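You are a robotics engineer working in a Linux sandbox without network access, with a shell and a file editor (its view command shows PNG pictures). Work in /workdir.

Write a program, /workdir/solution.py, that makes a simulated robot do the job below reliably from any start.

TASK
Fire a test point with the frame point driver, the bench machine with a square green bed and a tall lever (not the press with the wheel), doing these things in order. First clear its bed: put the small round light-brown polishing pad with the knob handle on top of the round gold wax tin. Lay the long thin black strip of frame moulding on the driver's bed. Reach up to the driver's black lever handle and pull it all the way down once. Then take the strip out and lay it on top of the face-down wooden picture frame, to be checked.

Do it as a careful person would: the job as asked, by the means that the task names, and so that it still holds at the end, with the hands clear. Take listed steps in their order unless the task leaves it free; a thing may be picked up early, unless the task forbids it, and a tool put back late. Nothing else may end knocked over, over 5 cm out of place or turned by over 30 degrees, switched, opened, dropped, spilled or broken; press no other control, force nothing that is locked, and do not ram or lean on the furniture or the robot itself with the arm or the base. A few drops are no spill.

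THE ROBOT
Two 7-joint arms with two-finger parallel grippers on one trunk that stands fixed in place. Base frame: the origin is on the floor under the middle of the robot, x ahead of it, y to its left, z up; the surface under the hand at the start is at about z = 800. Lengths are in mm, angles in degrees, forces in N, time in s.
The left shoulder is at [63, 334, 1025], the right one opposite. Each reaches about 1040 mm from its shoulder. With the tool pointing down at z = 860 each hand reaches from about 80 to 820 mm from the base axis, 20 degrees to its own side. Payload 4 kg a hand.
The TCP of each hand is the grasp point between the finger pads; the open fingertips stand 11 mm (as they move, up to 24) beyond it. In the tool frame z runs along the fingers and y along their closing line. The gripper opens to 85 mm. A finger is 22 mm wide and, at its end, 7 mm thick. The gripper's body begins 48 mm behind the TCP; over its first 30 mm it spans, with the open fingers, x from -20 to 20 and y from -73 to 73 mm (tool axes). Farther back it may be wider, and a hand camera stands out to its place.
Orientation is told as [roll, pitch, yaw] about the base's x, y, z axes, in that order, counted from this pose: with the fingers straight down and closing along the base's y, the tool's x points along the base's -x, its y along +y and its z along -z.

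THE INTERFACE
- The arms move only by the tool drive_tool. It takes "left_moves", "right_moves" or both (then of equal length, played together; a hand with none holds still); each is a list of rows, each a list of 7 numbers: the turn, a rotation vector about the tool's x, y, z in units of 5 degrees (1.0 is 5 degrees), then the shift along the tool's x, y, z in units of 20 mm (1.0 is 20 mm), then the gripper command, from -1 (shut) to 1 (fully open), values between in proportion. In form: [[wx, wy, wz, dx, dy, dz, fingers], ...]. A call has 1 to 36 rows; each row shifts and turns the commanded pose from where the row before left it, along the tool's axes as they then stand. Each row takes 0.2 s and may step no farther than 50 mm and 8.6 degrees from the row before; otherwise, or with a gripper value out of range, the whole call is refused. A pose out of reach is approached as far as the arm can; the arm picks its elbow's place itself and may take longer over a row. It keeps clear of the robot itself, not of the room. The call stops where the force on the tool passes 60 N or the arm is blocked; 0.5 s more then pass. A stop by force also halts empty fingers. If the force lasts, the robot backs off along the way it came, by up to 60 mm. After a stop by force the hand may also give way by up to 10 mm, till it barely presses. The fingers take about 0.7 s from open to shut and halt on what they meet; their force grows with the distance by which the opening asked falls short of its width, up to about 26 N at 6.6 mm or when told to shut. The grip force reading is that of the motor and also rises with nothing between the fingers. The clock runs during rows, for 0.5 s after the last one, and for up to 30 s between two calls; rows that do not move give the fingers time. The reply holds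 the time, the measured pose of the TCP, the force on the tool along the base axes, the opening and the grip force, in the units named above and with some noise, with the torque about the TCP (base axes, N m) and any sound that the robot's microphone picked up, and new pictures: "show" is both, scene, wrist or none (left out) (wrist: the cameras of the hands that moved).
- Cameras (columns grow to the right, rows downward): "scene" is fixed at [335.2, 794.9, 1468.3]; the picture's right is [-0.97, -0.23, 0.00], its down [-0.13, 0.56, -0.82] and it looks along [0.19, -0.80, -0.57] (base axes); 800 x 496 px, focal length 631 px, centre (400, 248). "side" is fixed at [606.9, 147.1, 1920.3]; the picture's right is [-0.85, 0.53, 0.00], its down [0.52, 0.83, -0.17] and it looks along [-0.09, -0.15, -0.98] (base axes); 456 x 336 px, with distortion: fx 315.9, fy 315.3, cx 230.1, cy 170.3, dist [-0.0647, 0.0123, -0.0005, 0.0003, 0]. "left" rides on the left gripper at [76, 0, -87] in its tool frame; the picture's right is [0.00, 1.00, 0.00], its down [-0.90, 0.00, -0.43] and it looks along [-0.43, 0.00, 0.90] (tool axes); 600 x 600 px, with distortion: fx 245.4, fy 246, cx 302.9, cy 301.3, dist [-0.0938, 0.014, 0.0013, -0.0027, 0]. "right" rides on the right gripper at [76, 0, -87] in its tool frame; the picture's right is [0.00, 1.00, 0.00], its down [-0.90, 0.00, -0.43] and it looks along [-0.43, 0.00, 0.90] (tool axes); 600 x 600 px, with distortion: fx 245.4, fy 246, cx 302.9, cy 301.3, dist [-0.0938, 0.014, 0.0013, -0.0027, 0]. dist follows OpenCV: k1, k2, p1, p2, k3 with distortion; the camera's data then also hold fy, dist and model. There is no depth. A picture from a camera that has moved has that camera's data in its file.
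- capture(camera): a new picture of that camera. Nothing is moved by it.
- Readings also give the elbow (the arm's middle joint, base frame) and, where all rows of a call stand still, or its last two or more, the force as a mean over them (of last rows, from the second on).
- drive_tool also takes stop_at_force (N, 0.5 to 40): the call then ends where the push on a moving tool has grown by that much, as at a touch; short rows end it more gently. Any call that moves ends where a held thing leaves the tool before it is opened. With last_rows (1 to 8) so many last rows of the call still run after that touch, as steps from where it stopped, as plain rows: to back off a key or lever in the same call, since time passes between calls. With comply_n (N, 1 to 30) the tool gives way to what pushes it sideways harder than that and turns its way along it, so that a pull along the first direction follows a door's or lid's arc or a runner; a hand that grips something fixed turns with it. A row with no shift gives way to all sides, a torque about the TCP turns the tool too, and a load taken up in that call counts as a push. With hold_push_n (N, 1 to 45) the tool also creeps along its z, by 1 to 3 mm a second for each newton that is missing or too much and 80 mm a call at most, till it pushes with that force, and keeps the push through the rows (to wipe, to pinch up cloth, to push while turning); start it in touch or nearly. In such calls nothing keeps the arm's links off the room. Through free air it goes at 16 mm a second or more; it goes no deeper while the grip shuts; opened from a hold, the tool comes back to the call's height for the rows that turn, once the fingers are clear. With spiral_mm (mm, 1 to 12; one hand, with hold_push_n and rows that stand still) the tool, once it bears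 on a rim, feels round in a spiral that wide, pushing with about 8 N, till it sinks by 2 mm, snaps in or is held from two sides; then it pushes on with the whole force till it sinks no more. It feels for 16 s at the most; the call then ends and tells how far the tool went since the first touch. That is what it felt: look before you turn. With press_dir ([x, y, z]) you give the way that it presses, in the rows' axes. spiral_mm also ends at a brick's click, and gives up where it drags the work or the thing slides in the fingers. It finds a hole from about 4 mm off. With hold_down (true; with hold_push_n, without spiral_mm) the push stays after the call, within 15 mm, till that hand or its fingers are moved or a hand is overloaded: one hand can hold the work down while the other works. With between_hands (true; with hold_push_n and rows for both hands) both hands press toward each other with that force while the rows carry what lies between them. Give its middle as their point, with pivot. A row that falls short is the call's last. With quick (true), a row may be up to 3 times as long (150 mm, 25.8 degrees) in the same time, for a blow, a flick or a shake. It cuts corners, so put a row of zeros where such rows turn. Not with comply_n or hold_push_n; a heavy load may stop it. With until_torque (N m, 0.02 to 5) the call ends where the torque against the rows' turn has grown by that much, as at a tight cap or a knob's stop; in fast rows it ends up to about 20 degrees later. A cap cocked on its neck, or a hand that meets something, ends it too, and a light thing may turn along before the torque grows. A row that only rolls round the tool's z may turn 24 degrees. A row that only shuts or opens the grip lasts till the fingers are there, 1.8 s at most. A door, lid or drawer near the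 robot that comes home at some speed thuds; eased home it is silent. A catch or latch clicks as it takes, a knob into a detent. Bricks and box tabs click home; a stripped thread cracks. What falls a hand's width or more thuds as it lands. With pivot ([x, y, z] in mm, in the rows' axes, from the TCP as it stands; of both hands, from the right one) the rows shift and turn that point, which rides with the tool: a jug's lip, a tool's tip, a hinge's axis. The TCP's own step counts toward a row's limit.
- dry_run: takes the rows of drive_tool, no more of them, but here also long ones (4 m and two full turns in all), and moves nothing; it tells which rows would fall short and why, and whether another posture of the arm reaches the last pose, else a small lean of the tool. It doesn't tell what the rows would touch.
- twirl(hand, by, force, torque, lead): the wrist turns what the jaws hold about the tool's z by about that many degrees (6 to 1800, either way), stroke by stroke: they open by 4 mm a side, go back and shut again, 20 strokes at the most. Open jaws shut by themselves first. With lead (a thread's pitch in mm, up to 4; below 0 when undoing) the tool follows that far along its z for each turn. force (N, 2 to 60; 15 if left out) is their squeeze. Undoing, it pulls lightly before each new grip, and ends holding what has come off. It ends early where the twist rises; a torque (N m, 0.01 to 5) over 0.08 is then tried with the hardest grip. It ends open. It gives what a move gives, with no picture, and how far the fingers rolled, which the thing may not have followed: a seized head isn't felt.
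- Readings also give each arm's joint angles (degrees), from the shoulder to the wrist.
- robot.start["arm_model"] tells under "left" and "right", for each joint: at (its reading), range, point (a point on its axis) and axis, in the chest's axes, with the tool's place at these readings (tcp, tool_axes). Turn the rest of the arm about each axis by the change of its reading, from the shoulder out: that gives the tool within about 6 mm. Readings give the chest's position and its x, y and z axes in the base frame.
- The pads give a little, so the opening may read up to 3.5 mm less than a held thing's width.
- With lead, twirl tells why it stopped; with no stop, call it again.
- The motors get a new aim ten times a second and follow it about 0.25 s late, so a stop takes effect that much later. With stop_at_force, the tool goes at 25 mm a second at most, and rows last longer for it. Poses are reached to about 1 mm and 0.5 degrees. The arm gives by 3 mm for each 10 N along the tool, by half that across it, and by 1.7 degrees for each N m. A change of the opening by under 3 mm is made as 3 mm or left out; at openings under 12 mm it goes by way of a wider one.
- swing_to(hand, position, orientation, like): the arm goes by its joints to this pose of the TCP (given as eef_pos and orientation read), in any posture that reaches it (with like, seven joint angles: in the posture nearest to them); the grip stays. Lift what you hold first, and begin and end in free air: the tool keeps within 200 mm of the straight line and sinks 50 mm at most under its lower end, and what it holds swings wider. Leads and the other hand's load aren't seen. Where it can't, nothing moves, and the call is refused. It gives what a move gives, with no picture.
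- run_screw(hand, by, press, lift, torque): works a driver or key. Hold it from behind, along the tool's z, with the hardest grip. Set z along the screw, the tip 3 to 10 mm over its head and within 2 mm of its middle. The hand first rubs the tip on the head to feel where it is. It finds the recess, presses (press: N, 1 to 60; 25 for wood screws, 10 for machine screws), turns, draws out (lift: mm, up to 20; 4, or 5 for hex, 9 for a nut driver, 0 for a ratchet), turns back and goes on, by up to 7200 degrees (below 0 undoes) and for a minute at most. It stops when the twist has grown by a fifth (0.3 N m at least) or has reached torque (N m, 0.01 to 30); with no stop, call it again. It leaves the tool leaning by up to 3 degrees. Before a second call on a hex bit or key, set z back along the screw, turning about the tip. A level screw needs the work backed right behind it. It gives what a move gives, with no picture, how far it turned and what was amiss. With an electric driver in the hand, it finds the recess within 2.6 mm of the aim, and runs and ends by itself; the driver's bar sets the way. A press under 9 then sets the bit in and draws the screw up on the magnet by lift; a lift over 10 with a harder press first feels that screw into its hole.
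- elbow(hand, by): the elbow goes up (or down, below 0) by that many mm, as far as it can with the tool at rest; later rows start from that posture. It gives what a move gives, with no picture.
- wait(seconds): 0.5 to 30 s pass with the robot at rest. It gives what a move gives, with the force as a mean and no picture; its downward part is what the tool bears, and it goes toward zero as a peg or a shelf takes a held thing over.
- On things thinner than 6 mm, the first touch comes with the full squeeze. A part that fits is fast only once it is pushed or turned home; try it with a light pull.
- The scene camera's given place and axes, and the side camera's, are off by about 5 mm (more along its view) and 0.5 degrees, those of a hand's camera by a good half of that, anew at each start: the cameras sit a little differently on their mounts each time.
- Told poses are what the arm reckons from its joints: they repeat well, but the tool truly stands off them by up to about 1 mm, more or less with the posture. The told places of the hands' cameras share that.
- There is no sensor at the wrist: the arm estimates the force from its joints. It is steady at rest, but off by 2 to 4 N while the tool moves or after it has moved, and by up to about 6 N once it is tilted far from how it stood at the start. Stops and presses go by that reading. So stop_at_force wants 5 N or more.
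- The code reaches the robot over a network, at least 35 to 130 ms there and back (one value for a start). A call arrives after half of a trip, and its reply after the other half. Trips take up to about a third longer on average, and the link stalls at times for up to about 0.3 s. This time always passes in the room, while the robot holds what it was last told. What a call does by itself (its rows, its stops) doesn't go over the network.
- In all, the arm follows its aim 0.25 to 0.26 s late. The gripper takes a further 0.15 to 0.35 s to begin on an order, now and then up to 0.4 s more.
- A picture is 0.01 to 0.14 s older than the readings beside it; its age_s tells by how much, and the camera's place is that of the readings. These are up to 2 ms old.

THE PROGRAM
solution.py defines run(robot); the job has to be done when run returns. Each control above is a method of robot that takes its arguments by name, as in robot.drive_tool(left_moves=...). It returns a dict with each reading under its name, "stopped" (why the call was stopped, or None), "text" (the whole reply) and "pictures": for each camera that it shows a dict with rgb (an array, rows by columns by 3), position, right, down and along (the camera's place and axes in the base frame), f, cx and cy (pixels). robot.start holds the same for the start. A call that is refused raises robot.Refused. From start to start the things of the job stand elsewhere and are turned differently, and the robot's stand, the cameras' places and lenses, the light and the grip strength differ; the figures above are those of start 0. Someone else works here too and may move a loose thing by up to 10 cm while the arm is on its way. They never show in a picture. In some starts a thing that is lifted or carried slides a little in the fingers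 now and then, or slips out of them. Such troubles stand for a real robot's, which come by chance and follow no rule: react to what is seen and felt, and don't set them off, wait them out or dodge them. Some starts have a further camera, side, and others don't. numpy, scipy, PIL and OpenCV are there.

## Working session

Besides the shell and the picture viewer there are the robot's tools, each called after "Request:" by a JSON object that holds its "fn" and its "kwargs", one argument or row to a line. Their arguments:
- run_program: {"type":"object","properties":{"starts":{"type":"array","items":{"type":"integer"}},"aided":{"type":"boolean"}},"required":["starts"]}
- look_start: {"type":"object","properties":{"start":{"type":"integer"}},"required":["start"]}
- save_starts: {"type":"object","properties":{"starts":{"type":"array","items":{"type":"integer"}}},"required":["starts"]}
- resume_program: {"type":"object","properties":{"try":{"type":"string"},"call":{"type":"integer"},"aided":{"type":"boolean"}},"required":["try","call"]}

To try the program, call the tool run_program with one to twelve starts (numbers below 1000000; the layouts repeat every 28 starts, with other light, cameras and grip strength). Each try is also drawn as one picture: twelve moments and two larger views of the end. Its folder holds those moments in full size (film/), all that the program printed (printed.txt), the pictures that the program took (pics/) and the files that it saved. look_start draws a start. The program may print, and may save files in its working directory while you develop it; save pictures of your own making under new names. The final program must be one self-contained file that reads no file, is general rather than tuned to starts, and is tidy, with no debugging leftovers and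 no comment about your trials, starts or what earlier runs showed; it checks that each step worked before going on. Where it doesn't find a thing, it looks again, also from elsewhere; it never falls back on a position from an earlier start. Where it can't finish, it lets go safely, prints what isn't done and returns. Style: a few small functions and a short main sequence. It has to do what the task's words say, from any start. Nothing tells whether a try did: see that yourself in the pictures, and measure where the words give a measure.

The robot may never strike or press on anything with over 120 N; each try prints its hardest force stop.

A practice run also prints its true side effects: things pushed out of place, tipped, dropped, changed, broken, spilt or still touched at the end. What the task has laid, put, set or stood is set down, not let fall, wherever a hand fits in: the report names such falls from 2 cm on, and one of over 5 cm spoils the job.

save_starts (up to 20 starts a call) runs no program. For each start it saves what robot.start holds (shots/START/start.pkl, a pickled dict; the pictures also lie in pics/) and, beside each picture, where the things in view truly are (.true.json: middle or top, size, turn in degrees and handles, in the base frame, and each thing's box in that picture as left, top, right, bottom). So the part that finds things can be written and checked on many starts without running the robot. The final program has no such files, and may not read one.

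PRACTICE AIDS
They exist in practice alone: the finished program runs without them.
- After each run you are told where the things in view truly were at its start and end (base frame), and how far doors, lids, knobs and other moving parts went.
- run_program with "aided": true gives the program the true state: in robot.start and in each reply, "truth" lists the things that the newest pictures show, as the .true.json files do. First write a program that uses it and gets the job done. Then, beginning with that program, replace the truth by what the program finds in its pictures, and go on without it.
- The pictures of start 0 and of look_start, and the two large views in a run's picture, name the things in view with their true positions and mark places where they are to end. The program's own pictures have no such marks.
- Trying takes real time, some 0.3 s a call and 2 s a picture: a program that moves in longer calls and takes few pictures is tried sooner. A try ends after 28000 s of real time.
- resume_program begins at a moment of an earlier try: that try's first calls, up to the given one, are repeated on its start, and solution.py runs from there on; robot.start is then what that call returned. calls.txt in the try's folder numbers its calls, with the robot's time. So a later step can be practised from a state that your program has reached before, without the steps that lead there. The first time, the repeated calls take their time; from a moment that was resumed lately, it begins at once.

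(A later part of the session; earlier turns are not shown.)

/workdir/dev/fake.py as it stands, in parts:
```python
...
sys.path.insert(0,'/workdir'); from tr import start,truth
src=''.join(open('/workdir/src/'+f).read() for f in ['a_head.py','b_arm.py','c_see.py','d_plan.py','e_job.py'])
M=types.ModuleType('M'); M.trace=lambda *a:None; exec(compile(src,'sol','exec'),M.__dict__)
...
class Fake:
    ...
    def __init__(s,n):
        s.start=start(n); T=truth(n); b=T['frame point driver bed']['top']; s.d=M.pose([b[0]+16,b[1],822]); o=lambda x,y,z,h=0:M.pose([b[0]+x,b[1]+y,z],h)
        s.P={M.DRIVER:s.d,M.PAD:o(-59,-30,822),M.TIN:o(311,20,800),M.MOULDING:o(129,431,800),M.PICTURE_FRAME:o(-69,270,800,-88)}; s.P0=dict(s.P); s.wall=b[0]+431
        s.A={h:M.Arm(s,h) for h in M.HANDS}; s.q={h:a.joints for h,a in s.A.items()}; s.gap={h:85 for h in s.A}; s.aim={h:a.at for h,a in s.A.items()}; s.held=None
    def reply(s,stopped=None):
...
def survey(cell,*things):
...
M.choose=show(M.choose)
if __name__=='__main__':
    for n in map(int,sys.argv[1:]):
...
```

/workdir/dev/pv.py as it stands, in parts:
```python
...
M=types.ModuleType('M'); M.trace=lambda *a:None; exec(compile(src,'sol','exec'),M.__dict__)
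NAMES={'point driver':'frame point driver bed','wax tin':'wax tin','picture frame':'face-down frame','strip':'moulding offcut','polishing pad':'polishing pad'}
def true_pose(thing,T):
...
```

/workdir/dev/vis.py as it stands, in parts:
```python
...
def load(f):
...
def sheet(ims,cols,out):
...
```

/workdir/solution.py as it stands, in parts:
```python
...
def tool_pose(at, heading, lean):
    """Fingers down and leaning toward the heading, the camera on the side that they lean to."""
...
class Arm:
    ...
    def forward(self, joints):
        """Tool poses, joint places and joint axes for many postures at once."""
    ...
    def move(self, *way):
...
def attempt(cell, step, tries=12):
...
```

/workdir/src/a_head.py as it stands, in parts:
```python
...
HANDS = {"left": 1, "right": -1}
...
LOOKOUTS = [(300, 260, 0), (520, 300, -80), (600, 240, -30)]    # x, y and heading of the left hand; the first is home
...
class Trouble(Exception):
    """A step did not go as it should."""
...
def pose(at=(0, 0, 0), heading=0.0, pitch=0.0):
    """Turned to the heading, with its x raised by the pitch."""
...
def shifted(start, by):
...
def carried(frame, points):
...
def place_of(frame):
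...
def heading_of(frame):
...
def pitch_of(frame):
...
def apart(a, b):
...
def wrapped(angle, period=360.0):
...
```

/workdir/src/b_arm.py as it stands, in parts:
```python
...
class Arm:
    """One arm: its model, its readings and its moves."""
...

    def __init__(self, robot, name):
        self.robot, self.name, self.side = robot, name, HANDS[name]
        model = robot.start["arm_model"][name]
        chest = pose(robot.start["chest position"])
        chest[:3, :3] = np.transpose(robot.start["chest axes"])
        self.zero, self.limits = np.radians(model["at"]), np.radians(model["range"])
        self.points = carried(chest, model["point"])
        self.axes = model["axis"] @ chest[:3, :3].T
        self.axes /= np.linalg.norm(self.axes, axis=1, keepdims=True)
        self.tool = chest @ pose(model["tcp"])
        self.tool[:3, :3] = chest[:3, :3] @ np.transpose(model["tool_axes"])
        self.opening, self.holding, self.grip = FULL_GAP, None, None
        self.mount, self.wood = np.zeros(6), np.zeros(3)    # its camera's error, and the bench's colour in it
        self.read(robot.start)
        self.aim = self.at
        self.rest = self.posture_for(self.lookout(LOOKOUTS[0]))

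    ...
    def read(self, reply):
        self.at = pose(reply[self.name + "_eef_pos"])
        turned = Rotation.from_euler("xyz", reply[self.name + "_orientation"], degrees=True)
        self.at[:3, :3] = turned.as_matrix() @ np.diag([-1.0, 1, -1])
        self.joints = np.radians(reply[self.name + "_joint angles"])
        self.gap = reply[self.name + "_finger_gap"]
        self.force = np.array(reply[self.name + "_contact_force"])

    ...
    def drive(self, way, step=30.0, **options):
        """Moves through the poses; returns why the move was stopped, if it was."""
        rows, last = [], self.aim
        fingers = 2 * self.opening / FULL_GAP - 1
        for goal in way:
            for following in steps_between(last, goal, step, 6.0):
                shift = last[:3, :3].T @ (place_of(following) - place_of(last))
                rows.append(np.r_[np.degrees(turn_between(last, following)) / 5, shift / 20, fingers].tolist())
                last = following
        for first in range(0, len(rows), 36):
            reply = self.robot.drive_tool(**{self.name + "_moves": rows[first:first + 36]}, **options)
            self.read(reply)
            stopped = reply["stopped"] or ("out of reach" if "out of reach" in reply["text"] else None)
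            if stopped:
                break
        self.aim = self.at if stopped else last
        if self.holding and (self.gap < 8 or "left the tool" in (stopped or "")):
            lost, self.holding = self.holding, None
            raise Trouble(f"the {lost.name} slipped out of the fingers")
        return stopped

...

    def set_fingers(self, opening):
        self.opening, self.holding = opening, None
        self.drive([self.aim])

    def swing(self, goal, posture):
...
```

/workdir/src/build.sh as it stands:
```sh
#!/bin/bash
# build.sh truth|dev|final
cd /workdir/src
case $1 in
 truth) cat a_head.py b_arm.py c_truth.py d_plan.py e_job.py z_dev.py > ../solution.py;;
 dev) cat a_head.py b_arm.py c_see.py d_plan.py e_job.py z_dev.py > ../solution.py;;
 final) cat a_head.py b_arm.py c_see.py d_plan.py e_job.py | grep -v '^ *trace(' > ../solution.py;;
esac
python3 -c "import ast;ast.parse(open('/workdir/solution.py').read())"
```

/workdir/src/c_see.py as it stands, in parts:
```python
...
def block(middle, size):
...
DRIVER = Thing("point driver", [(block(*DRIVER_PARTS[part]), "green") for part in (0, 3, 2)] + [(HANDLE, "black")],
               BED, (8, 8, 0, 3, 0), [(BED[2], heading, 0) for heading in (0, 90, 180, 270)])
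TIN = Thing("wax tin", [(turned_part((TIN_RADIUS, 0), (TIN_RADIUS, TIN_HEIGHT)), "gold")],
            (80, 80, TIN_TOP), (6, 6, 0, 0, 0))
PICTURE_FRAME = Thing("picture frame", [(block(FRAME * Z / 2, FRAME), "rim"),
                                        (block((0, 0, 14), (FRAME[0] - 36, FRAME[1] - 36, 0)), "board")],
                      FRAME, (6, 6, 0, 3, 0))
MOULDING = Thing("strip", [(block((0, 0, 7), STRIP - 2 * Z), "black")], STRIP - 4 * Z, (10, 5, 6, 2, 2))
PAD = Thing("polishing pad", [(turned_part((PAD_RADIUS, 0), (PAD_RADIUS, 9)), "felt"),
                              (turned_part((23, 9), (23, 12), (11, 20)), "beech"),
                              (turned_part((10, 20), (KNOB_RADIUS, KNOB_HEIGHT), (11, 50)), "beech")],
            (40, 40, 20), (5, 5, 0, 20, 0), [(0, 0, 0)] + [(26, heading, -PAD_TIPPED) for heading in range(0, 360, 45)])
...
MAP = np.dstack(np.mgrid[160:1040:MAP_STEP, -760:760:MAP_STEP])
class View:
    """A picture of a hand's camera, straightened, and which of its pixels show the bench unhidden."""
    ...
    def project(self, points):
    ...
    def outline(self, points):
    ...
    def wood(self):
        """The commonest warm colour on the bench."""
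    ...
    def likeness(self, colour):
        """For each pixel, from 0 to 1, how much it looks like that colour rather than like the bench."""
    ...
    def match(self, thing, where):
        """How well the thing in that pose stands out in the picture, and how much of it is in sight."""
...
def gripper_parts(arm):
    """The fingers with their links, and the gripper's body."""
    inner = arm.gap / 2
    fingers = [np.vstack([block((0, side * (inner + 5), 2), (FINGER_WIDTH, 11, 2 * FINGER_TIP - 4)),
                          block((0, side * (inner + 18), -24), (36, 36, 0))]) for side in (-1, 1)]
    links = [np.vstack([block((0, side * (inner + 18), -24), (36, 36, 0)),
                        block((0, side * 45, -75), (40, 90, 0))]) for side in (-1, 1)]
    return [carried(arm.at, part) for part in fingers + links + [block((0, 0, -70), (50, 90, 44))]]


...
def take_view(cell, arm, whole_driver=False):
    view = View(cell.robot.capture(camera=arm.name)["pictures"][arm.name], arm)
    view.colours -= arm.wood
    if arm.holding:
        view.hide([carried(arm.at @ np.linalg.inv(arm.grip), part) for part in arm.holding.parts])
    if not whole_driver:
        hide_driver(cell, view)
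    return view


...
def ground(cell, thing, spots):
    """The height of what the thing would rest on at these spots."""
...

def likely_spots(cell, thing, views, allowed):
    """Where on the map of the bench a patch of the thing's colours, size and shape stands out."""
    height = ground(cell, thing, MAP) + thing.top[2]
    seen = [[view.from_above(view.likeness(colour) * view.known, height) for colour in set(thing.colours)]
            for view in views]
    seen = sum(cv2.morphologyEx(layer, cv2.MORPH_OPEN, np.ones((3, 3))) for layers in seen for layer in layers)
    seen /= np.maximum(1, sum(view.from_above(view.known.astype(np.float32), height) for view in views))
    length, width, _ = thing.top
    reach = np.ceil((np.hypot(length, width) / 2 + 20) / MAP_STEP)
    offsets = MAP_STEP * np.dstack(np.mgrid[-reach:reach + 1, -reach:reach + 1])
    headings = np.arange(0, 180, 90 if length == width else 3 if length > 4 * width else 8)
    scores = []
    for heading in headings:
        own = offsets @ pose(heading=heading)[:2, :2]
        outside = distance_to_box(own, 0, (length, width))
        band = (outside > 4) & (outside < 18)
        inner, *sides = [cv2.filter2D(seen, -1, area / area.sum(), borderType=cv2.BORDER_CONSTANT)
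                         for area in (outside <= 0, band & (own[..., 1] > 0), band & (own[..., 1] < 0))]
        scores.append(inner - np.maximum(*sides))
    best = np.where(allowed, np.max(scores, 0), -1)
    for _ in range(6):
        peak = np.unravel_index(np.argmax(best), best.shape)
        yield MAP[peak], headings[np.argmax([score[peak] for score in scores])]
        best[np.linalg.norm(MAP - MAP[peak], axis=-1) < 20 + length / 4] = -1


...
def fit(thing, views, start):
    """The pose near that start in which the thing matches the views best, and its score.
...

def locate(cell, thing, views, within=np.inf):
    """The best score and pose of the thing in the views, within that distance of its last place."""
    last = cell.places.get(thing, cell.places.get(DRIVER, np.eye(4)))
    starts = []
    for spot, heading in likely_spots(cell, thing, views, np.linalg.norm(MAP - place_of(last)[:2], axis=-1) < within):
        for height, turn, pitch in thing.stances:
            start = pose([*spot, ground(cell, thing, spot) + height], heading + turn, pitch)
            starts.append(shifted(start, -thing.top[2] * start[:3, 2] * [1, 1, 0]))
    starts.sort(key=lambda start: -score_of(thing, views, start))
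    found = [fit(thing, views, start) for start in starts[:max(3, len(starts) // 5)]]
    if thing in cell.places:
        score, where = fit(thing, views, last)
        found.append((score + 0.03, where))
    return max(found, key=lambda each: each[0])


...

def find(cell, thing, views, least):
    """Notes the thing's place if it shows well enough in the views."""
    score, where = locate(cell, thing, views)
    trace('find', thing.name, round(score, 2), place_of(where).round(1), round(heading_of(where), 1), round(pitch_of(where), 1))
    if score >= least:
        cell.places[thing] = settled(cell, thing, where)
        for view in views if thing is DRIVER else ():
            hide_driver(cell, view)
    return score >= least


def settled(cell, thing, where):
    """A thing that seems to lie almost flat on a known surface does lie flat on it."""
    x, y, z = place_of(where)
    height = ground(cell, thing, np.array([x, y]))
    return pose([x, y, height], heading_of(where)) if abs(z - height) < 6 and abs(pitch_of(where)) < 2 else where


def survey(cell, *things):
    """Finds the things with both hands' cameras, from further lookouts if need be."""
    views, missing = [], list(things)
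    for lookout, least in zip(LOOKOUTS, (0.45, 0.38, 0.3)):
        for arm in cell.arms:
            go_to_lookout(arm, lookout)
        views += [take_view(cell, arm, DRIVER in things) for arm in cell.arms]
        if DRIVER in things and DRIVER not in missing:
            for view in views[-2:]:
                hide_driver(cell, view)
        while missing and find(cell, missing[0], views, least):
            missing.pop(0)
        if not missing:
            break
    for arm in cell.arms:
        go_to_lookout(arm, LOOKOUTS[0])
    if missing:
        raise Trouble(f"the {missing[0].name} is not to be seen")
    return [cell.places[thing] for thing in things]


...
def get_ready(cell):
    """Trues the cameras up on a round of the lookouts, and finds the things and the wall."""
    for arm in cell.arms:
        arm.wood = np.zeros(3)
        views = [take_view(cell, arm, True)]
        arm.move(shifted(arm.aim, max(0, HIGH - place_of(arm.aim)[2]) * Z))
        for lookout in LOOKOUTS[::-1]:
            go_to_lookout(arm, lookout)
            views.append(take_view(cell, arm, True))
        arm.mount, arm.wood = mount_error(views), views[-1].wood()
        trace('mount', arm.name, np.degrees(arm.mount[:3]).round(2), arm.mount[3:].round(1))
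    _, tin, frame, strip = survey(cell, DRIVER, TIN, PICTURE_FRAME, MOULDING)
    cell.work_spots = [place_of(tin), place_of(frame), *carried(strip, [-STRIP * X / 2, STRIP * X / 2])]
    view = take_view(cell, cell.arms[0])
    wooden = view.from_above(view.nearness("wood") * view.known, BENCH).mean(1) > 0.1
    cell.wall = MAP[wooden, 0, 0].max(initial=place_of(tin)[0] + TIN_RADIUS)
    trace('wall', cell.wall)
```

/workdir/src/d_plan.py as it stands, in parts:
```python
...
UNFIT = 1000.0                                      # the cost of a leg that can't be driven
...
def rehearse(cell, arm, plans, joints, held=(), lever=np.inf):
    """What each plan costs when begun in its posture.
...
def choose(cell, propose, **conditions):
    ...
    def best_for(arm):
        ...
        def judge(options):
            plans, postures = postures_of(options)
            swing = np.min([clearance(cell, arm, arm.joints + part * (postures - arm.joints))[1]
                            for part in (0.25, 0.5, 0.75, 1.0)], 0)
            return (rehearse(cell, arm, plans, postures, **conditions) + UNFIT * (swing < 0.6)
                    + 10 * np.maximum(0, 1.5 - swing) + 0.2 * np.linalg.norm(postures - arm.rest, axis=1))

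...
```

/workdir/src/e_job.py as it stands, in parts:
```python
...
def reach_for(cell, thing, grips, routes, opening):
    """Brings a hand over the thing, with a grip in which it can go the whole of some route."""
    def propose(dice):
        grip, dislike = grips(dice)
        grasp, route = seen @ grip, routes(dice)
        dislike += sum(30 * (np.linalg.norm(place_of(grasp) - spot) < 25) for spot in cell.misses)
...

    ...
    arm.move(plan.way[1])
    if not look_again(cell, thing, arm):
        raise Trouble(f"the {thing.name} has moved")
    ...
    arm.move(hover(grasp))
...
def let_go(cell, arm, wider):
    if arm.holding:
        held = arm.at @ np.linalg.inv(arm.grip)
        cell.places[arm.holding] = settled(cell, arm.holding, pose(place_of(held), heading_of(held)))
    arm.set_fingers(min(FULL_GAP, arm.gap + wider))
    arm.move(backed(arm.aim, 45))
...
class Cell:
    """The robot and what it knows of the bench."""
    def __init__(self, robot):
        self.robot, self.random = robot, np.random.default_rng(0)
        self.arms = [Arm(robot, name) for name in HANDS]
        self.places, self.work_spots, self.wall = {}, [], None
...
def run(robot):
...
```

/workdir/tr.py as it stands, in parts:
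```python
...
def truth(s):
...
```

```bash
cd /workdir/dev; cat > ev.py <<'E'
"""Offline perception check on recorded shots.  ev.py out.pkl THINGS run..."""
import sys,re,types,pickle,numpy as np,cv2,data
src=''.join(open('/workdir/src/'+f).read() for f in ['a_head.py','b_arm.py','c_see.py','d_plan.py','e_job.py'])
M=types.ModuleType('M'); M.trace=lambda *a:None; exec(compile(src,'sol','exec'),M.__dict__)
NAMES={'d':(M.DRIVER,'frame point driver bed'),'t':(M.TIN,'wax tin'),'f':(M.PICTURE_FRAME,'face-down frame'),'s':(M.MOULDING,'moulding offcut'),'p':(M.PAD,'polishing pad')}
MID={'d':0,'t':8,'f':8,'s':8,'p':25}
def true_pose(k,T):
    t=T[NAMES[k][1]]
    if k=='d': return M.pose(np.add(t['top'],[16,0,0]))
    return M.pose(np.subtract(t['centre'],[0,0,MID[k]]),t['yaw']+(90 if k=='s' else 0))
class R: pass
def setup(r):
    D=data.run(r); rb=R(); rb.start=D['start']
    if 'arm_model' not in rb.start: return None,None
    cell=M.Cell(rb)
    for m in re.finditer(r'mount (\w+) \[(.*?)\] \[(.*?)\]',open(f'/workdir/runs/{r}/log.txt').read()):
        cell.arms[m[1]=='right'].mount=np.r_[np.radians(np.array(m[2].split(),float)),np.array(m[3].split(),float)]
    for a in cell.arms:
        s=next(s for s in D['shots'] if s['camera']==a.name and s['who'].endswith('survey')); a.read(s['state']); a.wood=M.View(s['pic'],a).wood()
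    return D,cell
def view(cell,s,whole=False):
    a=cell.arms[s['camera']=='right']; a.read(s['state']); cell.robot.capture=lambda camera:{'pictures':{camera:s['pic']}}
    a.holding=None
    if 'set_on' in s['who']:
        k='p' if 'pad' in s['who'] else 's'; a.holding=NAMES[k][0]; a.grip=np.linalg.inv(true_pose(k,s['truth']))@a.at
    v=M.take_view(cell,a,whole); v.pic=s['pic']; return v
def crop(v,thing,w,T,txt):
    import vis
    c=vis.project(v.pic,w[:3,3]); im=v.pic['rgb'][...,::-1].copy(); im=(255*(im/255)**.7).astype(np.uint8)
    for p in thing.parts: cv2.polylines(im,[cv2.convexHull(vis.project(v.pic,M.carried(w,p)).astype(np.float32)).astype(np.int32)],True,(255,255,0),1)
    im=cv2.resize(cv2.getRectSubPix(im,(130,130),tuple(map(float,np.clip(c,0,599)))),(195,195)); cv2.putText(im,txt,(2,12),0,.4,(255,255,255)); return im
def cases(r,keys):
    D,cell=setup(r)
    if not D: return
    S=D['shots']; seen=set(); prev={}
    for i,s in enumerate(S):
        if s['who'].endswith('survey') and s['camera']=='right' and i and S[i-1]['who']==s['who']: shots,ks,kind=S[i-1:i+1],keys,'far'
        elif s['who'].endswith('look_again'):
            pad='pad' in s['who']; k=('t' if pad else 'f') if 'set_on' in s['who'] else ('p' if pad else 's')
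            shots,ks,kind=[s],[k] if k in keys and NAMES[k][1] in s['fresh'] and r>'014' or r[:3]=='012' and k in keys and s['state'][s['camera']+'_eef_pos'][2]<1100 else [],'near'
        else: continue
        T=s['truth']
        for k in ks:
            if any(n not in T for _,n in NAMES.values()): continue
            w=true_pose(k,T); sig=(k,kind,tuple(w[:3,3].round()),tuple(np.round(s['pic']['position'],-2)), k=='t' and tuple(T['polishing pad']['centre']))
            if sig in seen: continue
            seen.add(sig); cell.places={NAMES[j][0]:true_pose(j,T) for j in 'dtf' if j!=k or k=='d'}
            vs=[view(cell,x,k=='d') for x in shots]
            if k=='d': del cell.places[M.DRIVER]
            if kind=='near': cell.places[NAMES[k][0]]=M.shifted(w,[4,-3,0])
            yield cell,k,kind,i,vs,w,T[NAMES[k][1]].get('tilt',0)
if __name__=='__main__':
    res={}; bad=[]
    for r in sys.argv[3:]:
        for cell,k,kind,i,vs,w,tilt in cases(r,sys.argv[2]):
            thing=NAMES[k][0]; sc,f=M.locate(cell,thing,vs,150 if kind=='near' else np.inf)
            e=(f[:3,3]+MID[k]*f[:3,2])-(w[:3,3]+MID[k]*M.Z); eh=0 if k in'pt' else M.wrapped(M.heading_of(f)-M.heading_of(w),180 if k!='d' else 360)
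            wrong=np.linalg.norm(e)>14 or abs(eh)>5 or k=='p' and (tilt>60)!=(f[2,2]<.5)
            key=(k,kind,'tip' if tilt>60 and k=='p' else 'z%d'%w[2,3] if k=='p' else '')
            if not wrong: res.setdefault(key,[]).append([sc,*e,eh])
            if wrong or sc<.3:
                print('WRONG' if wrong else 'low',r,i,*key,round(sc,2),e.round(),round(eh),'pitch',round(M.pitch_of(f)),'tilt',tilt,w[:3,3]); bad.append(crop(vs[-1],thing,f,w,f'{r[:3]}_{r[9:]} {i} {sc:.2f}'))
    pickle.dump((res,bad),open(sys.argv[1],'wb'))
E
cat > evall.sh <<'E'
#!/bin/bash
# evall.sh THINGS runs
cd /workdir/dev; export OMP_NUM_THREADS=1; A=(); B=(); i=0; K=$1; shift
for r in "$@"; do ((i++%2)) && A+=($r) || B+=($r); done
python3 ev.py /tmp/a.pkl $K ${A[@]} > /tmp/a.txt 2>&1 &  python3 ev.py /tmp/b.pkl $K ${B[@]} > /tmp/b.txt 2>&1; wait
cat /tmp/a.txt /tmp/b.txt | sed 's/_start/_/; s/\. / /g; s/\.\]/]/g; s/  */ /g' | cut -c1-130 | head -${N:-24}
python3 - <<'F'
import pickle,numpy as np,vis
(Ra,Ba),(Rb,Bb)=[pickle.load(open(f'/tmp/{x}.pkl','rb')) for x in 'ab']; np.set_printoptions(precision=1,suppress=True)
for k in sorted({*Ra,*Rb}):
    v=np.array(Ra.get(k,[])+Rb.get(k,[]))
    if len(v): print(*k,len(v),'score %.2f %.2f'%(v[:,0].min(),np.median(v[:,0])),'mean',v[:,1:5].mean(0),'sd',v[:,1:5].std(0))
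if Ba+Bb: vis.sheet((Ba+Bb)[:18],6,'/tmp/a.png')
F
E
echo 011_start0 011_start3 011_start4 011_start5 011_start6 011_start8 012_start0 012_start3 014_start4 015_start3 015_start5 015_start8 015_start15 015_start16 015_start27 > runs.txt
time ./evall.sh p $(cat runs.txt)
```

```text
WRONG 012_3 29 p far z803 0.36 [ 8 -2 -8] 0 pitch -105 tilt 8 [675 -82 803]
WRONG 012_3 37 p far z800 0.35 [-400 -415 -5] 0 pitch -105 tilt 0 [ 670 -157 800]
WRONG 012_3 45 p far z800 0.28 [-391 774 -5] 0 pitch -105 tilt 0 [ 665 -207 800]
WRONG 011_4 13 p far z813 0.31 [-439 333 3] 0 pitch 0 tilt 0 [ 830 -248 813]
WRONG 015_15 16 p far z813 0.32 [-234 1058 -18] 0 pitch -105 tilt 0 [ 882 -298 813]
WRONG 015_15 18 p far z813 0.52 [136 799 -18] 0 pitch -105 tilt 0 [ 882 -298 813]
WRONG 015_27 13 p near z822 0.77 [-12 7 0] 0 pitch 0 tilt 0 [ 453 -371 822]
p far tip 2 score 0.43 0.55 mean [ 3.6  0.8 -0.5  0. ] sd [3.1 2.4 0.  0. ]
p far z800 2 score 0.40 0.43 mean [1.4 4.1 0.  0. ] sd [0.4 4.5 0.  0. ]
p far z803 1 score 0.41 0.41 mean [ 5.5 -0.1 -3.   0. ] sd [0. 0. 0. 0.]
p far z813 13 score 0.36 0.45 mean [ 4.  -0.8  0.   0. ] sd [1.4 1.9 0.  0. ]
p far z822 21 score 0.41 0.54 mean [1.4 0.5 0.  0. ] sd [1.7 2.4 0.  0. ]
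p near z800 4 score 0.52 0.56 mean [-0.6  0.3  0.   0. ] sd [0.5 0.5 0.  0. ]
p near z803 3 score 0.55 0.64 mean [-2.5  1.3  0.   0. ] sd [1.4 0.8 0.  0. ]
p near z822 15 score 0.62 0.75 mean [-0.8 -0.1  0.   0. ] sd [0.5 0.7 0.  0. ]
real	0m29.597s
user	0m51.458s
sys	0m0.862s
```

View /tmp/a.png

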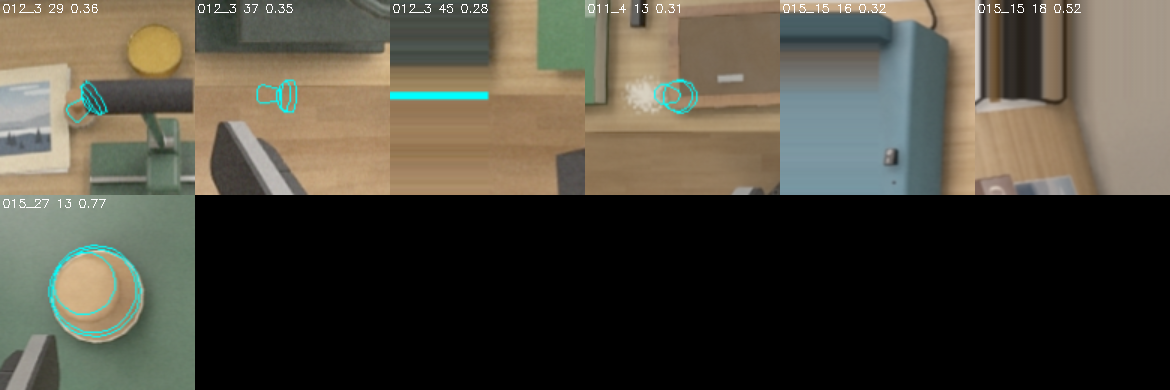

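```bash
cd /workdir/dev; grep -h '^again' ../runs/01[45]*/log.txt | awk '{print $2,$3,$4}' | sed -E 's/\[.*//' | sort | tr '\n' ';'; python3 - <<'E'
import ev,cv2,numpy as np,vis
M=ev.M; ims=[]
for r in ('015_start15','015_start5','014_start4','015_start27'):
    D,cell=ev.setup(r); s=[s for s in D['shots'] if 'set_on' in s['who'] and 'pad' in s['who']][0]
    T=s['truth']; cell.places={ev.NAMES[j][0]:ev.true_pose(j,T) for j in 'dtf'}; v=ev.view(cell,s)
    im=np.exp(v.colours[...,0]+1); c=v.colours+cell.arms[s['camera']=='right'].wood
    g=c[...,0]-(c[...,1]+c[...,2])/3; im=np.exp(np.dstack([g+c[...,2],g,g+c[...,1]])).clip(0,255).astype(np.uint8)
    im=(im*(0.55+0.45*v.known[...,None])).astype(np.uint8); cv2.polylines(im,[v.outline(M.carried(cell.places[M.TIN],M.TIN.parts[0])).astype(np.int32)],True,(255,255,0),1)
    lk=np.repeat((255*v.likeness('gold')).astype(np.uint8)[...,None],3,2)
    ims+=[np.vstack([im[300:660,240:600],lk[300:660,240:600]])]
    print(v.match(M.TIN,cell.places[M.TIN]))
cv2.imwrite('/tmp/a.png',cv2.resize(np.hstack(ims),None,fx=.7,fy=.7))
E
```

```text
picture frame 0.7;picture frame 0.71;picture frame 0.72;picture frame 0.73;picture frame 0.73;picture frame 0.74;picture frame 0.76;polishing pad 0.74;polishing pad 0.76;polishing pad 0.77;polishing pad 0.77;polishing pad 0.77;polishing pad 0.77;polishing pad 0.78;polishing pad 0.79;strip 0.6 ;strip 0.61 ;strip 0.65 ;strip 0.65 ;strip 0.66 ;strip 0.66 ;strip 0.67 ;strip 0.78 ;strip 0.79 ;strip 0.79 ;strip 0.79 ;strip 0.8 ;strip 0.8 ;strip 0.8 ;strip 0.8 ;strip 0.8 ;strip 0.8 ;strip 0.81 ;strip 0.81 ;strip 0.81 ;strip 0.82 ;strip 0.82 ;strip 0.82 ;strip 0.82 ;strip 0.82 ;strip 0.82 ;strip 0.83 ;wax tin 0.19;wax tin 0.37;wax tin 0.37;wax tin 0.43;wax tin 0.51;wax tin 0.53;wax tin 0.55;(np.float32(0.39491206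), 0.035821131943488696)
(np.float32(0.5779534), 0.19013197345642452)
(np.float32(0.7347784), 0.22507545351727776)
(np.float32(0.6383859), 0.19917181551652818)
```

View /tmp/a.png

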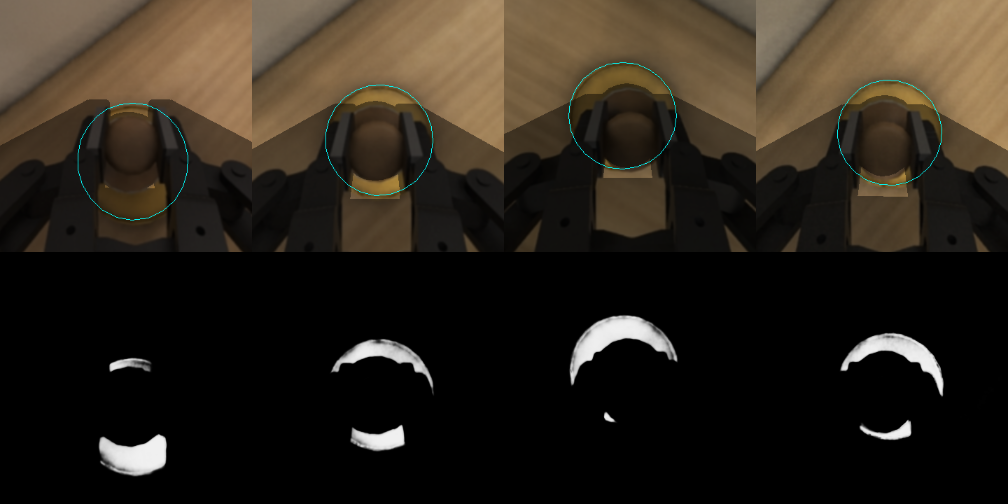

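```bash
cd /workdir; python3 - <<'E'
def sub(f,a,b):
    p='/workdir/src/'+f; s=open(p).read(); assert s.count(a)==1,(f,a,s.count(a)); open(p,'w').write(s.replace(a,b))
sub('c_see.py','[block((0, 0, -70), (50, 90, 44))]','[block((0, 0, -79), (50, 90, 42))]')
sub('b_arm.py','''    def __init__(self, robot, name):
        self.robot, self.name, self.side = robot, name, HANDS[name]
''','''    def __init__(self, cell, name):
        robot = cell.robot
        self.cell, self.robot, self.name, self.side = cell, robot, name, HANDS[name]
''')
sub('b_arm.py','''            lost, self.holding = self.holding, None
            raise Trouble(f"the {lost.name} slipped out of the fingers")''','''            raise Trouble(f"the {self.release().name} slipped out of the fingers")''')
sub('b_arm.py','''    def set_fingers(self, opening):
        self.opening, self.holding = opening, None
        self.drive([self.aim])
''','''    def release(self):
        """Till it is seen again, what was held is taken to lie where it left the fingers."""
        thing, self.holding = self.holding, None
        if thing:
            self.cell.places[thing] = grounded(self.cell, thing, self.at @ np.linalg.inv(self.grip))
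        return thing

    def set_fingers(self, opening):
        self.release()
        self.opening = opening
        self.drive([self.aim])
''')
sub('c_see.py','''def settled(cell, thing, where):
    """A thing that seems to lie almost flat on a known surface does lie flat on it."""
    x, y, z = place_of(where)
    height = ground(cell, thing, np.array([x, y]))
    return pose([x, y, height], heading_of(where)) if abs(z - height) < 6 and abs(pitch_of(where)) < 2 else where
''','''def settled(cell, thing, where):
    """A thing that seems to lie almost flat on a known surface does lie flat on it."""
    flat = grounded(cell, thing, where)
    return flat if apart(flat, where) < 6 and abs(pitch_of(where)) < 2 else where
''')
sub('c_see.py','''def likely_spots(''','''def grounded(cell, thing, where):
    spot = place_of(where)[:2]
    return pose([*spot, ground(cell, thing, spot)], heading_of(where))


def likely_spots(''')
sub('e_job.py','''    if arm.holding:
        held = arm.at @ np.linalg.inv(arm.grip)
        cell.places[arm.holding] = settled(cell, arm.holding, pose(place_of(held), heading_of(held)))
    arm.set_fingers(min''','''    arm.set_fingers(min''')
sub('e_job.py','''        self.arms = [Arm(robot, name) for name in HANDS]''','''        self.arms = [Arm(self, name) for name in HANDS]''')
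sub('c_see.py','''def locate(cell, thing, views, within=np.inf):
    """The best score and pose of the thing in the views, within that distance of its last place."""
    last = cell.places.get(thing, cell.places.get(DRIVER, np.eye(4)))
    starts = []
    for spot, heading in likely_spots(cell, thing, views, np.linalg.norm(MAP - place_of(last)[:2], axis=-1) < within):
''','''def locate(cell, thing, views, within):
    """The best score and pose of the thing in the views, within that distance of its last place, if any."""
    last, starts = cell.places.get(thing), []
    allowed = last is None or np.linalg.norm(MAP - place_of(last)[:2], axis=-1) < within
    for spot, heading in likely_spots(cell, thing, views, allowed):
''')
sub('c_see.py','''    if thing in cell.places:
        score, where = fit''','''    if last is not None:
        score, where = fit''')
sub('c_see.py','''def find(cell, thing, views, least):
    """Notes the thing's place if it shows well enough in the views."""
    score, where = locate(cell, thing, views)''','''def find(cell, thing, views, least, within):
    """Notes the thing's place if it shows well enough in the views."""
    score, where = locate(cell, thing, views, within)''')
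sub('c_see.py','''    for lookout, least in zip(LOOKOUTS, (0.45, 0.38, 0.3)):''','''    for lookout, least, within in zip(LOOKOUTS, (0.45, 0.38, 0.3), (200, 280, 600)):''')
sub('c_see.py','find(cell, missing[0], views, least):','find(cell, missing[0], views, least, within):')
sub('c_see.py','''    _, tin, frame, strip = survey(cell, DRIVER, TIN, PICTURE_FRAME, MOULDING)
''','''    driver, tin, frame, strip = survey(cell, DRIVER, TIN, PICTURE_FRAME, MOULDING)
    cell.places[PAD] = driver       # the search for the pad begins on the bed
''')
s=open('/workdir/dev/fake.py').read().replace("s.A={h:M.Arm(s,h) for h in M.HANDS}","s.robot=s; s.A={h:M.Arm(s,h) for h in M.HANDS}"); open('/workdir/dev/fake.py','w').write(s)
s=open('/workdir/dev/ev.py').read()
s=s.replace("""            if kind=='near': cell""","""            if kind=='far' and k=='p': cell.places[M.PAD]=M.grounded(cell,M.PAD,M.shifted(w,[-50,40,0] if w[2,3]!=813 else [3,2,0]))
            if kind=='near': cell""").replace("150 if kind=='near' else np.inf","150 if kind=='near' else 200")
open('/workdir/dev/ev.py','w').write(s)
E
cd dev; ./evall.sh ptsfd $(cat runs.txt)
```

```text
WRONG 012_3 29 p far z803 0.36 [ 8 -2 -8] 0 pitch -105 tilt 8 [675 -82 803]
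WRONG 012_3 37 p far z800 0.26 [-211 127 16] 0 pitch 0 tilt 0 [ 670 -157 800]
low 012_3 45 p far z800 0.27 [0 6 0] 0 pitch 0 tilt 0 [ 665 -207 800]
WRONG 015_27 13 p near z822 0.77 [-12 7 0] 0 pitch 0 tilt 0 [ 453 -371 822]
WRONG 015_27 17 s far 0.61 [-161 562 1] 9 pitch 1 tilt 0 [598 111 800]
d far  18 score 0.67 0.70 mean [2.3 0.2 0.  0.1] sd [2.5 2.  0.  0.5]
f far  19 score 0.47 0.67 mean [0.2 2.4 0.  0. ] sd [1.8 2.1 0.  0.3]
f near  7 score 0.70 0.72 mean [-0.3  0.6  0.  -0.3] sd [0.7 1.  0.  0.3]
p far tip 2 score 0.43 0.55 mean [ 3.7  0.6 -0.5  0. ] sd [3.  2.2 0.  0. ]
p far z800 3 score 0.27 0.40 mean [0.9 4.8 0.  0. ] sd [0.7 3.8 0.  0. ]
p far z803 1 score 0.41 0.41 mean [ 5.5 -0.1 -3.   0. ] sd [0. 0. 0. 0.]
p far z813 16 score 0.35 0.48 mean [ 4.3 -0.8  0.   0. ] sd [2.1 1.8 0.  0. ]
p far z822 21 score 0.41 0.54 mean [1.4 0.5 0.  0. ] sd [1.7 2.4 0.  0. ]
p near z800 4 score 0.52 0.56 mean [-0.6  0.3  0.   0. ] sd [0.5 0.5 0.  0. ]
p near z803 3 score 0.55 0.64 mean [-2.5  1.3  0.   0. ] sd [1.4 0.8 0.  0. ]
p near z822 15 score 0.62 0.75 mean [-0.8 -0.1  0.   0. ] sd [0.5 0.7 0.  0. ]
s far  51 score 0.44 0.62 mean [ 2.3  1.5 -0.1  0.2] sd [2.7 2.5 2.9 0.4]
s near  17 score 0.63 0.78 mean [-0.7 -0.9  0.   0.1] sd [1.2 1.1 0.  0.3]
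t far  45 score 0.43 0.76 mean [3.2 1.7 0.  0. ] sd [2.3 2.3 0.  0. ]
t near  7 score 0.43 0.50 mean [-1.2  0.4  0.   0. ] sd [0.7 0.7 0.  0. ]
```

```bash
cd /workdir; python3 - <<'E'
def sub(f,a,b):
    p='/workdir/src/'+f; s=open(p).read(); assert s.count(a)==1,(f,a,s.count(a)); open(p,'w').write(s.replace(a,b))
sub('c_see.py','''def locate(cell, thing, views, within):
    """The best score and pose of the thing in the views, within that distance of its last place, if any."""
    last, starts = cell.places.get(thing), []
    allowed = last is None or np.linalg.norm(MAP - place_of(last)[:2], axis=-1) < within
    for spot, heading in likely_spots(cell, thing, views, allowed):
''','''def search_area(cell, thing, within):
    """Round the thing's last place; while it has none, more widely round the driver."""
    for known, reach in ((thing, within), (DRIVER, 3 * within)):
        if known in cell.places:
            return np.linalg.norm(MAP - place_of(cell.places[known])[:2], axis=-1) < reach
    return np.ones(MAP.shape[:2], bool)


def locate(cell, thing, views, within):
    """The best score and pose of the thing in the views."""
    starts = []
    for spot, heading in likely_spots(cell, thing, views, search_area(cell, thing, within)):
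''')
sub('c_see.py','''    if last is not None:
        score, where = fit(thing, views, last)''','''    if thing in cell.places:
        score, where = fit(thing, views, cell.places[thing])''')
sub('c_see.py','(0.45, 0.38, 0.3), (200, 280, 600)','(0.42, 0.35, 0.28), (200, 280, 600)')
E
cat > dev/batch.py <<'E'
import sys,time,numpy as np,fake
from fake import M,Fake
stands={}
for n in range(28): stands.setdefault(tuple(fake.truth(n)['frame point driver bed']['top'][:2]),n)
part,rep=int(sys.argv[1]),int(sys.argv[2])
for j,(xy,n) in enumerate(sorted(stands.items())):
    if j%2!=part: continue
    rng=np.random.default_rng(100*rep+n); f=Fake(n); mv=lambda r:np.r_[(lambda a:[np.cos(a),np.sin(a)])(rng.uniform(0,6.3)),0]*r
    if rep:
        while True:
            p=M.shifted(f.P[M.PAD],mv(rng.uniform(50,100))); o=p[:3,3]-f.d[:3,3]
            if -115<o[0]<-5 and abs(o[1])<100 or -5<o[0]<40 and 55<abs(o[1])<100: break
        f.P[M.PAD]=p; d=mv(rng.uniform(50,100)); d[1]=min(d[1],20); f.P[M.MOULDING]=M.shifted(f.P[M.MOULDING],d)
        if rep>1:
            d=mv(rng.uniform(50,100)); d[0]=np.clip(d[0],-100,60); f.P[M.TIN]=M.shifted(f.P[M.TIN],d)
            d=mv(rng.uniform(30,80)); d[1]=np.clip(d[1],-35,35); d[0]=max(d[0],-10); f.P[M.PICTURE_FRAME]=M.shifted(f.P[M.PICTURE_FRAME],d)
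    init=M.Cell.__init__
    def seeded(s,r,init=init): init(s,r); s.random=rng
    M.Cell.__init__=seeded; t=time.time()
    print(n,[int(v) for v in xy],end=''); M.run(f); M.Cell.__init__=init; sys.stdout.flush()
E
cat > dev/batch.sh <<'E'
#!/bin/bash
cd /workdir/dev; export OMP_NUM_THREADS=1
python3 batch.py 0 $1 > /tmp/ba.txt 2>&1 & python3 batch.py 1 $1 > /tmp/bb.txt 2>&1; wait
cat /tmp/ba.txt /tmp/bb.txt | sed 's/Done: the point.*//' | cut -c1-150
E
chmod +x dev/batch.sh; time dev/batch.sh 1
```

```text
8 [419, -220] | r 0/5 l14 | l 1/11 l32 | l 2/1 l80 | l 0/9 l41
26 [469, -270] | r 7/7 l29 | r 1/10 l37 | l 0/1 l78 | l 1/9 l45
6 [469, -170] | l 0/7 l40 | l 1/11 l30 | l 1/1 l80 | l 1/9 l42
4 [519, -270] | r 4/6 l31 | r 1/10 l38 | l 0/1 l80 | l 1/9 l40
1 [519, -170] | l 13/7 l56 | l 8/11 l22 | l 0/0 l77pull lever: the left arm did not swing to its place
 | l 0/0 l77 | l 0/9 l41
15 [569, -320] | r 13/8 l45 | r 1/10 l41 | l 1/0 l58 | l 2/10 l32
27 [469, -320] | r 0/5 l22 | r 1/10 l39 | l 0/0 l76 | l 0/9 l45
3 [469, -220] | r 0/6 l22 | l 1/10 l42 | l 0/0 l77 | l 0/9 l44
16 [469, -120] | l 4/6 l27 | l 1/10 l34 | l 5/1 l80 | l 0/9 l40
17 [519, -220] | l 0/6 l53 | l 5/11 l22 | l 0/1 l79 | l 1/9 l43
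0 [519, -120] | l 16/6 l46 | l 35/8 l33 | l 0/1 l79 | l 1/9 l42
5 [569, -270] | r 24/6 l39 | r 11/11 l37 | l 0/1 l80 | l 1/10 l34
real	3m19.808s
user	6m30.340s
sys	0m0.123s
```

```bash
cd /workdir; python3 - <<'E'
def sub(f,a,b):
    p='/workdir/src/'+f; s=open(p).read(); assert s.count(a)==1,(f,a,s.count(a)); open(p,'w').write(s.replace(a,b))
sub('d_plan.py','''            return (rehearse(cell, arm, plans, postures, **conditions) + UNFIT * (swing < 0.6)
''','''            short = apart(arm.forward(postures)[0], np.array([plan.way[0] for plan in plans]))
            return (rehearse(cell, arm, plans, postures, **conditions) + UNFIT * ((swing < 0.6) | (short > 3))
''')
E
cat > src/x_tip.py <<'E'

true_set_on = set_on
def set_on(cell, arm, support, routes, known):
    global set_on
    set_on = true_set_on
    d = place_of(cell.places[DRIVER]); key = int(round((d[0] - 435) / 50)) % 4
    spot = d + [[-50, 60, 0], [170, 110, 0], [230, -60, 0], [190, -70, 0]][key]; spot[2] = [860, 845, 845, 845][key]
    held = arm.at @ np.linalg.inv(arm.grip); side = shifted(held, [0, (spot[1] - held[1, 3]) * 0 + (d[1] + np.sign(spot[1] - d[1]) * 120 - held[1, 3]) * (key > 0), 40])
    arm.move(shifted(arm.aim, 40 * Z), side @ arm.grip, shifted(side, [spot[0] - side[0, 3], 0, 0]) @ arm.grip)
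    lean = np.degrees(np.arccos(-arm.aim[2, 2])); h = np.degrees(np.arctan2(arm.aim[1, 2], arm.aim[0, 2]))
    arm.move(tool_pose(spot + 40 * Z, h, lean - 55))
    arm.opening = 60; arm.release(); arm.drive([arm.aim]); arm.move(shifted(arm.aim, 40 * Z))
    raise Trouble('dropped on purpose')
def real_run(robot):
    cell = Cell(robot)
    for step in (get_ready, clear_bed): print(step.__name__, attempt(cell, step, 6))
E
src/build.sh dev; cat src/x_tip.py >> solution.py
```

```text
(no output)
```

Request:
{"fn": "run_program", "kwargs": {
  "starts": [12,16,4],
  "aided": true
}}

```text
start 12: the program ran to its end; ended at 65 s after 32 calls; force stops 0; side effects: point driver lever is still touched; picture: runs/017_start12/film.png
truly, at the start (base frame, mm): polishing pad middle [360.0, -250.0, 847.0], turned 90.0 degrees; wax tin middle [730.0, -200.0, 808.0], turned 90.0 degrees; moulding offcut middle [548.0, 211.0, 808.0], turned 90.0 degrees; frame point driver bed top [419.0, -220.0, 822.0], turned -90.0 degrees; frame point driver lever middle [475.0, -220.0, 1050.0], turned to -0.0 degrees (shut 0.0, open 62.0); face-down frame middle [350.0, 50.0, 808.0], turned -88.0 degrees; frame point driver ram middle [482.0, -220.0, 863.0], slid to -0.0 (shut 0.0, open 30.0)
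truly, at the end (base frame, mm): polishing pad middle [380.0, -153.0, 849.0], turned 117.0 degrees; wax tin middle [730.0, -200.0, 808.0], turned 90.0 degrees; moulding offcut middle [548.0, 211.0, 808.0], turned 90.0 degrees; frame point driver bed top [419.0, -220.0, 824.0], turned -90.0 degrees; frame point driver lever middle [478.0, -220.0, 1051.0], turned to -0.0 degrees (shut 0.0, open 62.0); face-down frame middle [350.0, 50.0, 808.0], turned -88.0 degrees; frame point driver ram middle [483.0, -220.0, 864.0], slid to -0.0 (shut 0.0, open 30.0); frame point driver middle [436.0, -220.0, 854.0], turned -90.0 degrees; print on board middle [620.0, 60.0, 804.0], turned -87.0 degrees; heat-glue mounting board middle [620.0, 60.0, 801.0], turned -90.0 degrees; book press platen middle [410.0, -600.0, 902.0], slid to -0.0 (shut 0.0, open 60.0); book press wheel middle [410.0, -607.0, 1024.0], turned to 0.0 degrees (shut 0.0, open 1800.0); book press middle [410.0, -600.0, 902.0], turned -90.0 degrees
truly, parts that move: frame point driver lever turns from 0 (shut) to 62 (open) degrees: -0 at the start, -0 to -0 on the way, -0 at the end; frame point driver ram slides from 0 (shut) to 30 (open) mm: -0 at the start, -0 to -0 on the way, -0 at the end; bag sealer arm turns from 0 (shut) to 28 (open) degrees: -0 at the start, -0 to -0 on the way, -0 at the end; book press wheel turns from 0 (shut) to 1800 (open) degrees: 0 at the start, 0 to 0 on the way, 0 at the end; book press platen slides from 0 (shut) to 60 (open) mm: -0 at the start, -0 to -0 on the way, -0 at the end
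get_ready True
clear bed: dropped on purpose
make safe: no clear way was found
make safe: no clear way was found
make safe: no clear way was found
make safe: no clear way was found
clear_bed False

start 16: the program ran to its end; ended at 251 s after 80 calls; force stops 0; side effects: none; picture: runs/017_start16/film.png
truly, at the start (base frame, mm): polishing pad middle [410.0, -150.0, 847.0], turned 90.0 degrees; wax tin middle [780.0, -100.0, 808.0], turned 90.0 degrees; moulding offcut middle [598.0, 311.0, 808.0], turned 90.0 degrees; frame point driver bed top [469.0, -120.0, 822.0], turned -90.0 degrees; frame point driver lever middle [525.0, -120.0, 1050.0], turned to -0.0 degrees (shut 0.0, open 62.0); face-down frame middle [400.0, 150.0, 808.0], turned -88.0 degrees; frame point driver ram middle [532.0, -120.0, 863.0], slid to -0.0 (shut 0.0, open 30.0)
truly, at the end (base frame, mm): polishing pad middle [638.0, 23.0, 829.0], turned 88.0 degrees; wax tin middle [780.0, -100.0, 808.0], turned 90.0 degrees; moulding offcut middle [598.0, 311.0, 808.0], turned 90.0 degrees; frame point driver bed top [469.0, -120.0, 822.0], turned -90.0 degrees; frame point driver lever middle [525.0, -120.0, 1050.0], turned to -0.0 degrees (shut 0.0, open 62.0); face-down frame middle [400.0, 150.0, 808.0], turned -88.0 degrees; book press wheel middle [460.0, -507.0, 1024.0], turned to 0.0 degrees (shut 0.0, open 1800.0)
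truly, parts that move: frame point driver lever turns from 0 (shut) to 62 (open) degrees: -0 at the start, -0 to -0 on the way, -0 at the end; frame point driver ram slides from 0 (shut) to 30 (open) mm: -0 at the start, -0 to -0 on the way, -0 at the end; book press wheel turns from 0 (shut) to 1800 (open) degrees: 0 at the start, 0 to 0 on the way, 0 at the end; book press platen slides from 0 (shut) to 60 (open) mm: -0 at the start, -0 to -0 on the way, -0 at the end
get_ready True
clear bed: the left arm did not get through: out of reach
clear bed: the polishing pad has moved
clear bed: the polishing pad has moved
clear bed: the polishing pad has moved
clear bed: the polishing pad has moved
clear bed: the polishing pad has moved
clear_bed False

start 4: the program ran to its end; ended at 75 s after 32 calls; force stops 0; side effects: wax tin was pushed out of place; point driver was pushed out of place; wax pad is still touched; point driver is still touched; point driver lever is still touched; wax pad does not stay where it was left; picture: runs/017_start4/film.png
truly, at the start (base frame, mm): polishing pad middle [460.0, -300.0, 847.0], turned 90.0 degrees; wax tin middle [830.0, -250.0, 808.0], turned 90.0 degrees; moulding offcut middle [648.0, 161.0, 808.0], turned 90.0 degrees; frame point driver bed top [519.0, -270.0, 822.0], turned -90.0 degrees; frame point driver lever middle [575.0, -270.0, 1050.0], turned to -0.0 degrees (shut 0.0, open 62.0); face-down frame middle [450.0, 0.0, 808.0], turned -88.0 degrees; bag sealer arm middle [524.0, 538.0, 959.0], turned to -0.0 degrees (shut 0.0, open 28.0); bag sealer power switch middle [450.0, 492.0, 870.0], turned to -7.0 degrees (shut -7.0, open 7.0); warped book middle [470.0, 280.0, 815.0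], turned -90.0 degrees; bag sealer middle [530.0, 580.0, 847.0], turned -90.0 degrees; warped book middle [690.0, 280.0, 815.0], turned -86.0 degrees
truly, at the end (base frame, mm): polishing pad middle [774.0, -353.0, 879.0], turned 91.0 degrees; wax tin middle [902.0, -166.0, 808.0], turned 101.0 degrees; moulding offcut middle [648.0, 161.0, 808.0], turned 90.0 degrees; frame point driver bed top [743.0, -355.0, 860.0], turned -19.0 degrees; frame point driver lever middle [816.0, -368.0, 1050.0], turned to 20.5 degrees (shut 0.0, open 62.0); face-down frame middle [450.0, 0.0, 808.0], turned -88.0 degrees; frame point driver ram middle [774.0, -299.0, 891.0], slid to 8.4 (shut 0.0, open 30.0); frame point driver middle [759.0, -343.0, 888.0], turned -19.0 degrees; oak plinth middle [810.0, -650.0, 815.0], turned 90.0 degrees; print on board middle [720.0, 10.0, 804.0], turned -87.0 degrees; heat-glue mounting board middle [720.0, 10.0, 801.0], turned -90.0 degrees; book press platen middle [510.0, -650.0, 902.0], slid to -0.0 (shut 0.0, open 60.0); book press middle [510.0, -650.0, 902.0], turned -90.0 degrees; book press wheel middle [510.0, -656.0, 1024.0], turned to 0.0 degrees (shut 0.0, open 1800.0)
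truly, parts that move: frame point driver lever turns from 0 (shut) to 62 (open) degrees: -0 at the start, -0 to 22.1 on the way, 20.5 at the end; bag sealer arm turns from 0 (shut) to 28 (open) degrees: -0 at the start, -0 to -0 on the way, -0 at the end; bag sealer power switch turns from -7 (shut) to 7 (open) degrees: -7 at the start, -7 to -7 on the way, -7 at the end; frame point driver ram slides from 0 (shut) to 30 (open) mm: -0 at the start, -0 to 9.1 on the way, 8.4 at the end; book press wheel turns from 0 (shut) to 1800 (open) degrees: 0 at the start, 0 to 0 on the way, 0 at the end; book press platen slides from 0 (shut) to 60 (open) mm: -0 at the start, -0 to -0 on the way, -0 at the end
get_ready True
clear bed: the right arm did not get through: stopped in row 9 (right hand): the arm was blocked (hand on something outside); the commanded pose is now the measured one
make safe: no clear way was found
make safe: no clear way was found
make safe: no clear way was found
make safe: no clear way was found
clear_bed False
```

```bash
cd /workdir; grep -E '^(find pol|again)' runs/017_start16/log.txt | cut -c1-90; python3 dev/track.py 017_start16; cd dev; python3 - <<'E'
import ev,cv2,numpy as np,vis
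M=ev.M; D,cell=ev.setup('017_start16'); S=D['shots']; ims=[]
for i,s in enumerate(S):
    if i>13 and i<26:
        w=ev.true_pose('p',s['truth']); v=type('V',(),{'pic':s['pic']}); ims.append(ev.crop(v,M.PAD,w,w,f"{i} {s['who'][-10:]}"))
vis.sheet(ims,6,'/tmp/a.png')
E
```

```text
find polishing pad 0.54 [ 410.5 -149.7  822. ] 98.1 0.0
again polishing pad 0.75 [ 409.6 -150.6  822. ] 89.7 0.0
find polishing pad 0.45 [6.618e+02 4.000e-01 8.260e+02] 136.1 -105.0
again polishing pad 0.4 [631.8  61.1 826. ] -95.1 -105.0
find polishing pad 0.45 [662.2   2.  826. ] 141.2 -105.0
again polishing pad 0.33 [636.   61.9 826. ] -98.5 -105.0
find polishing pad 0.46 [661.5   1.9 826. ] 141.0 -105.0
again polishing pad 0.4 [635.3  61.  826. ] -96.6 -105.0
find polishing pad 0.43 [663.   2. 826.] 139.0 -105.0
again polishing pad 0.4 [638.1  60.8 826. ] -102.8 -105.0
find polishing pad 0.44 [663.4   3.6 826. ] 144.1 -105.0
again polishing pad 0.37 [626.3  60.4 826. ] -85.9 -105.0
017_start16
   14 81.6 clear_bed>survey polishing pad [638, 23, 829, 88, 10]
```

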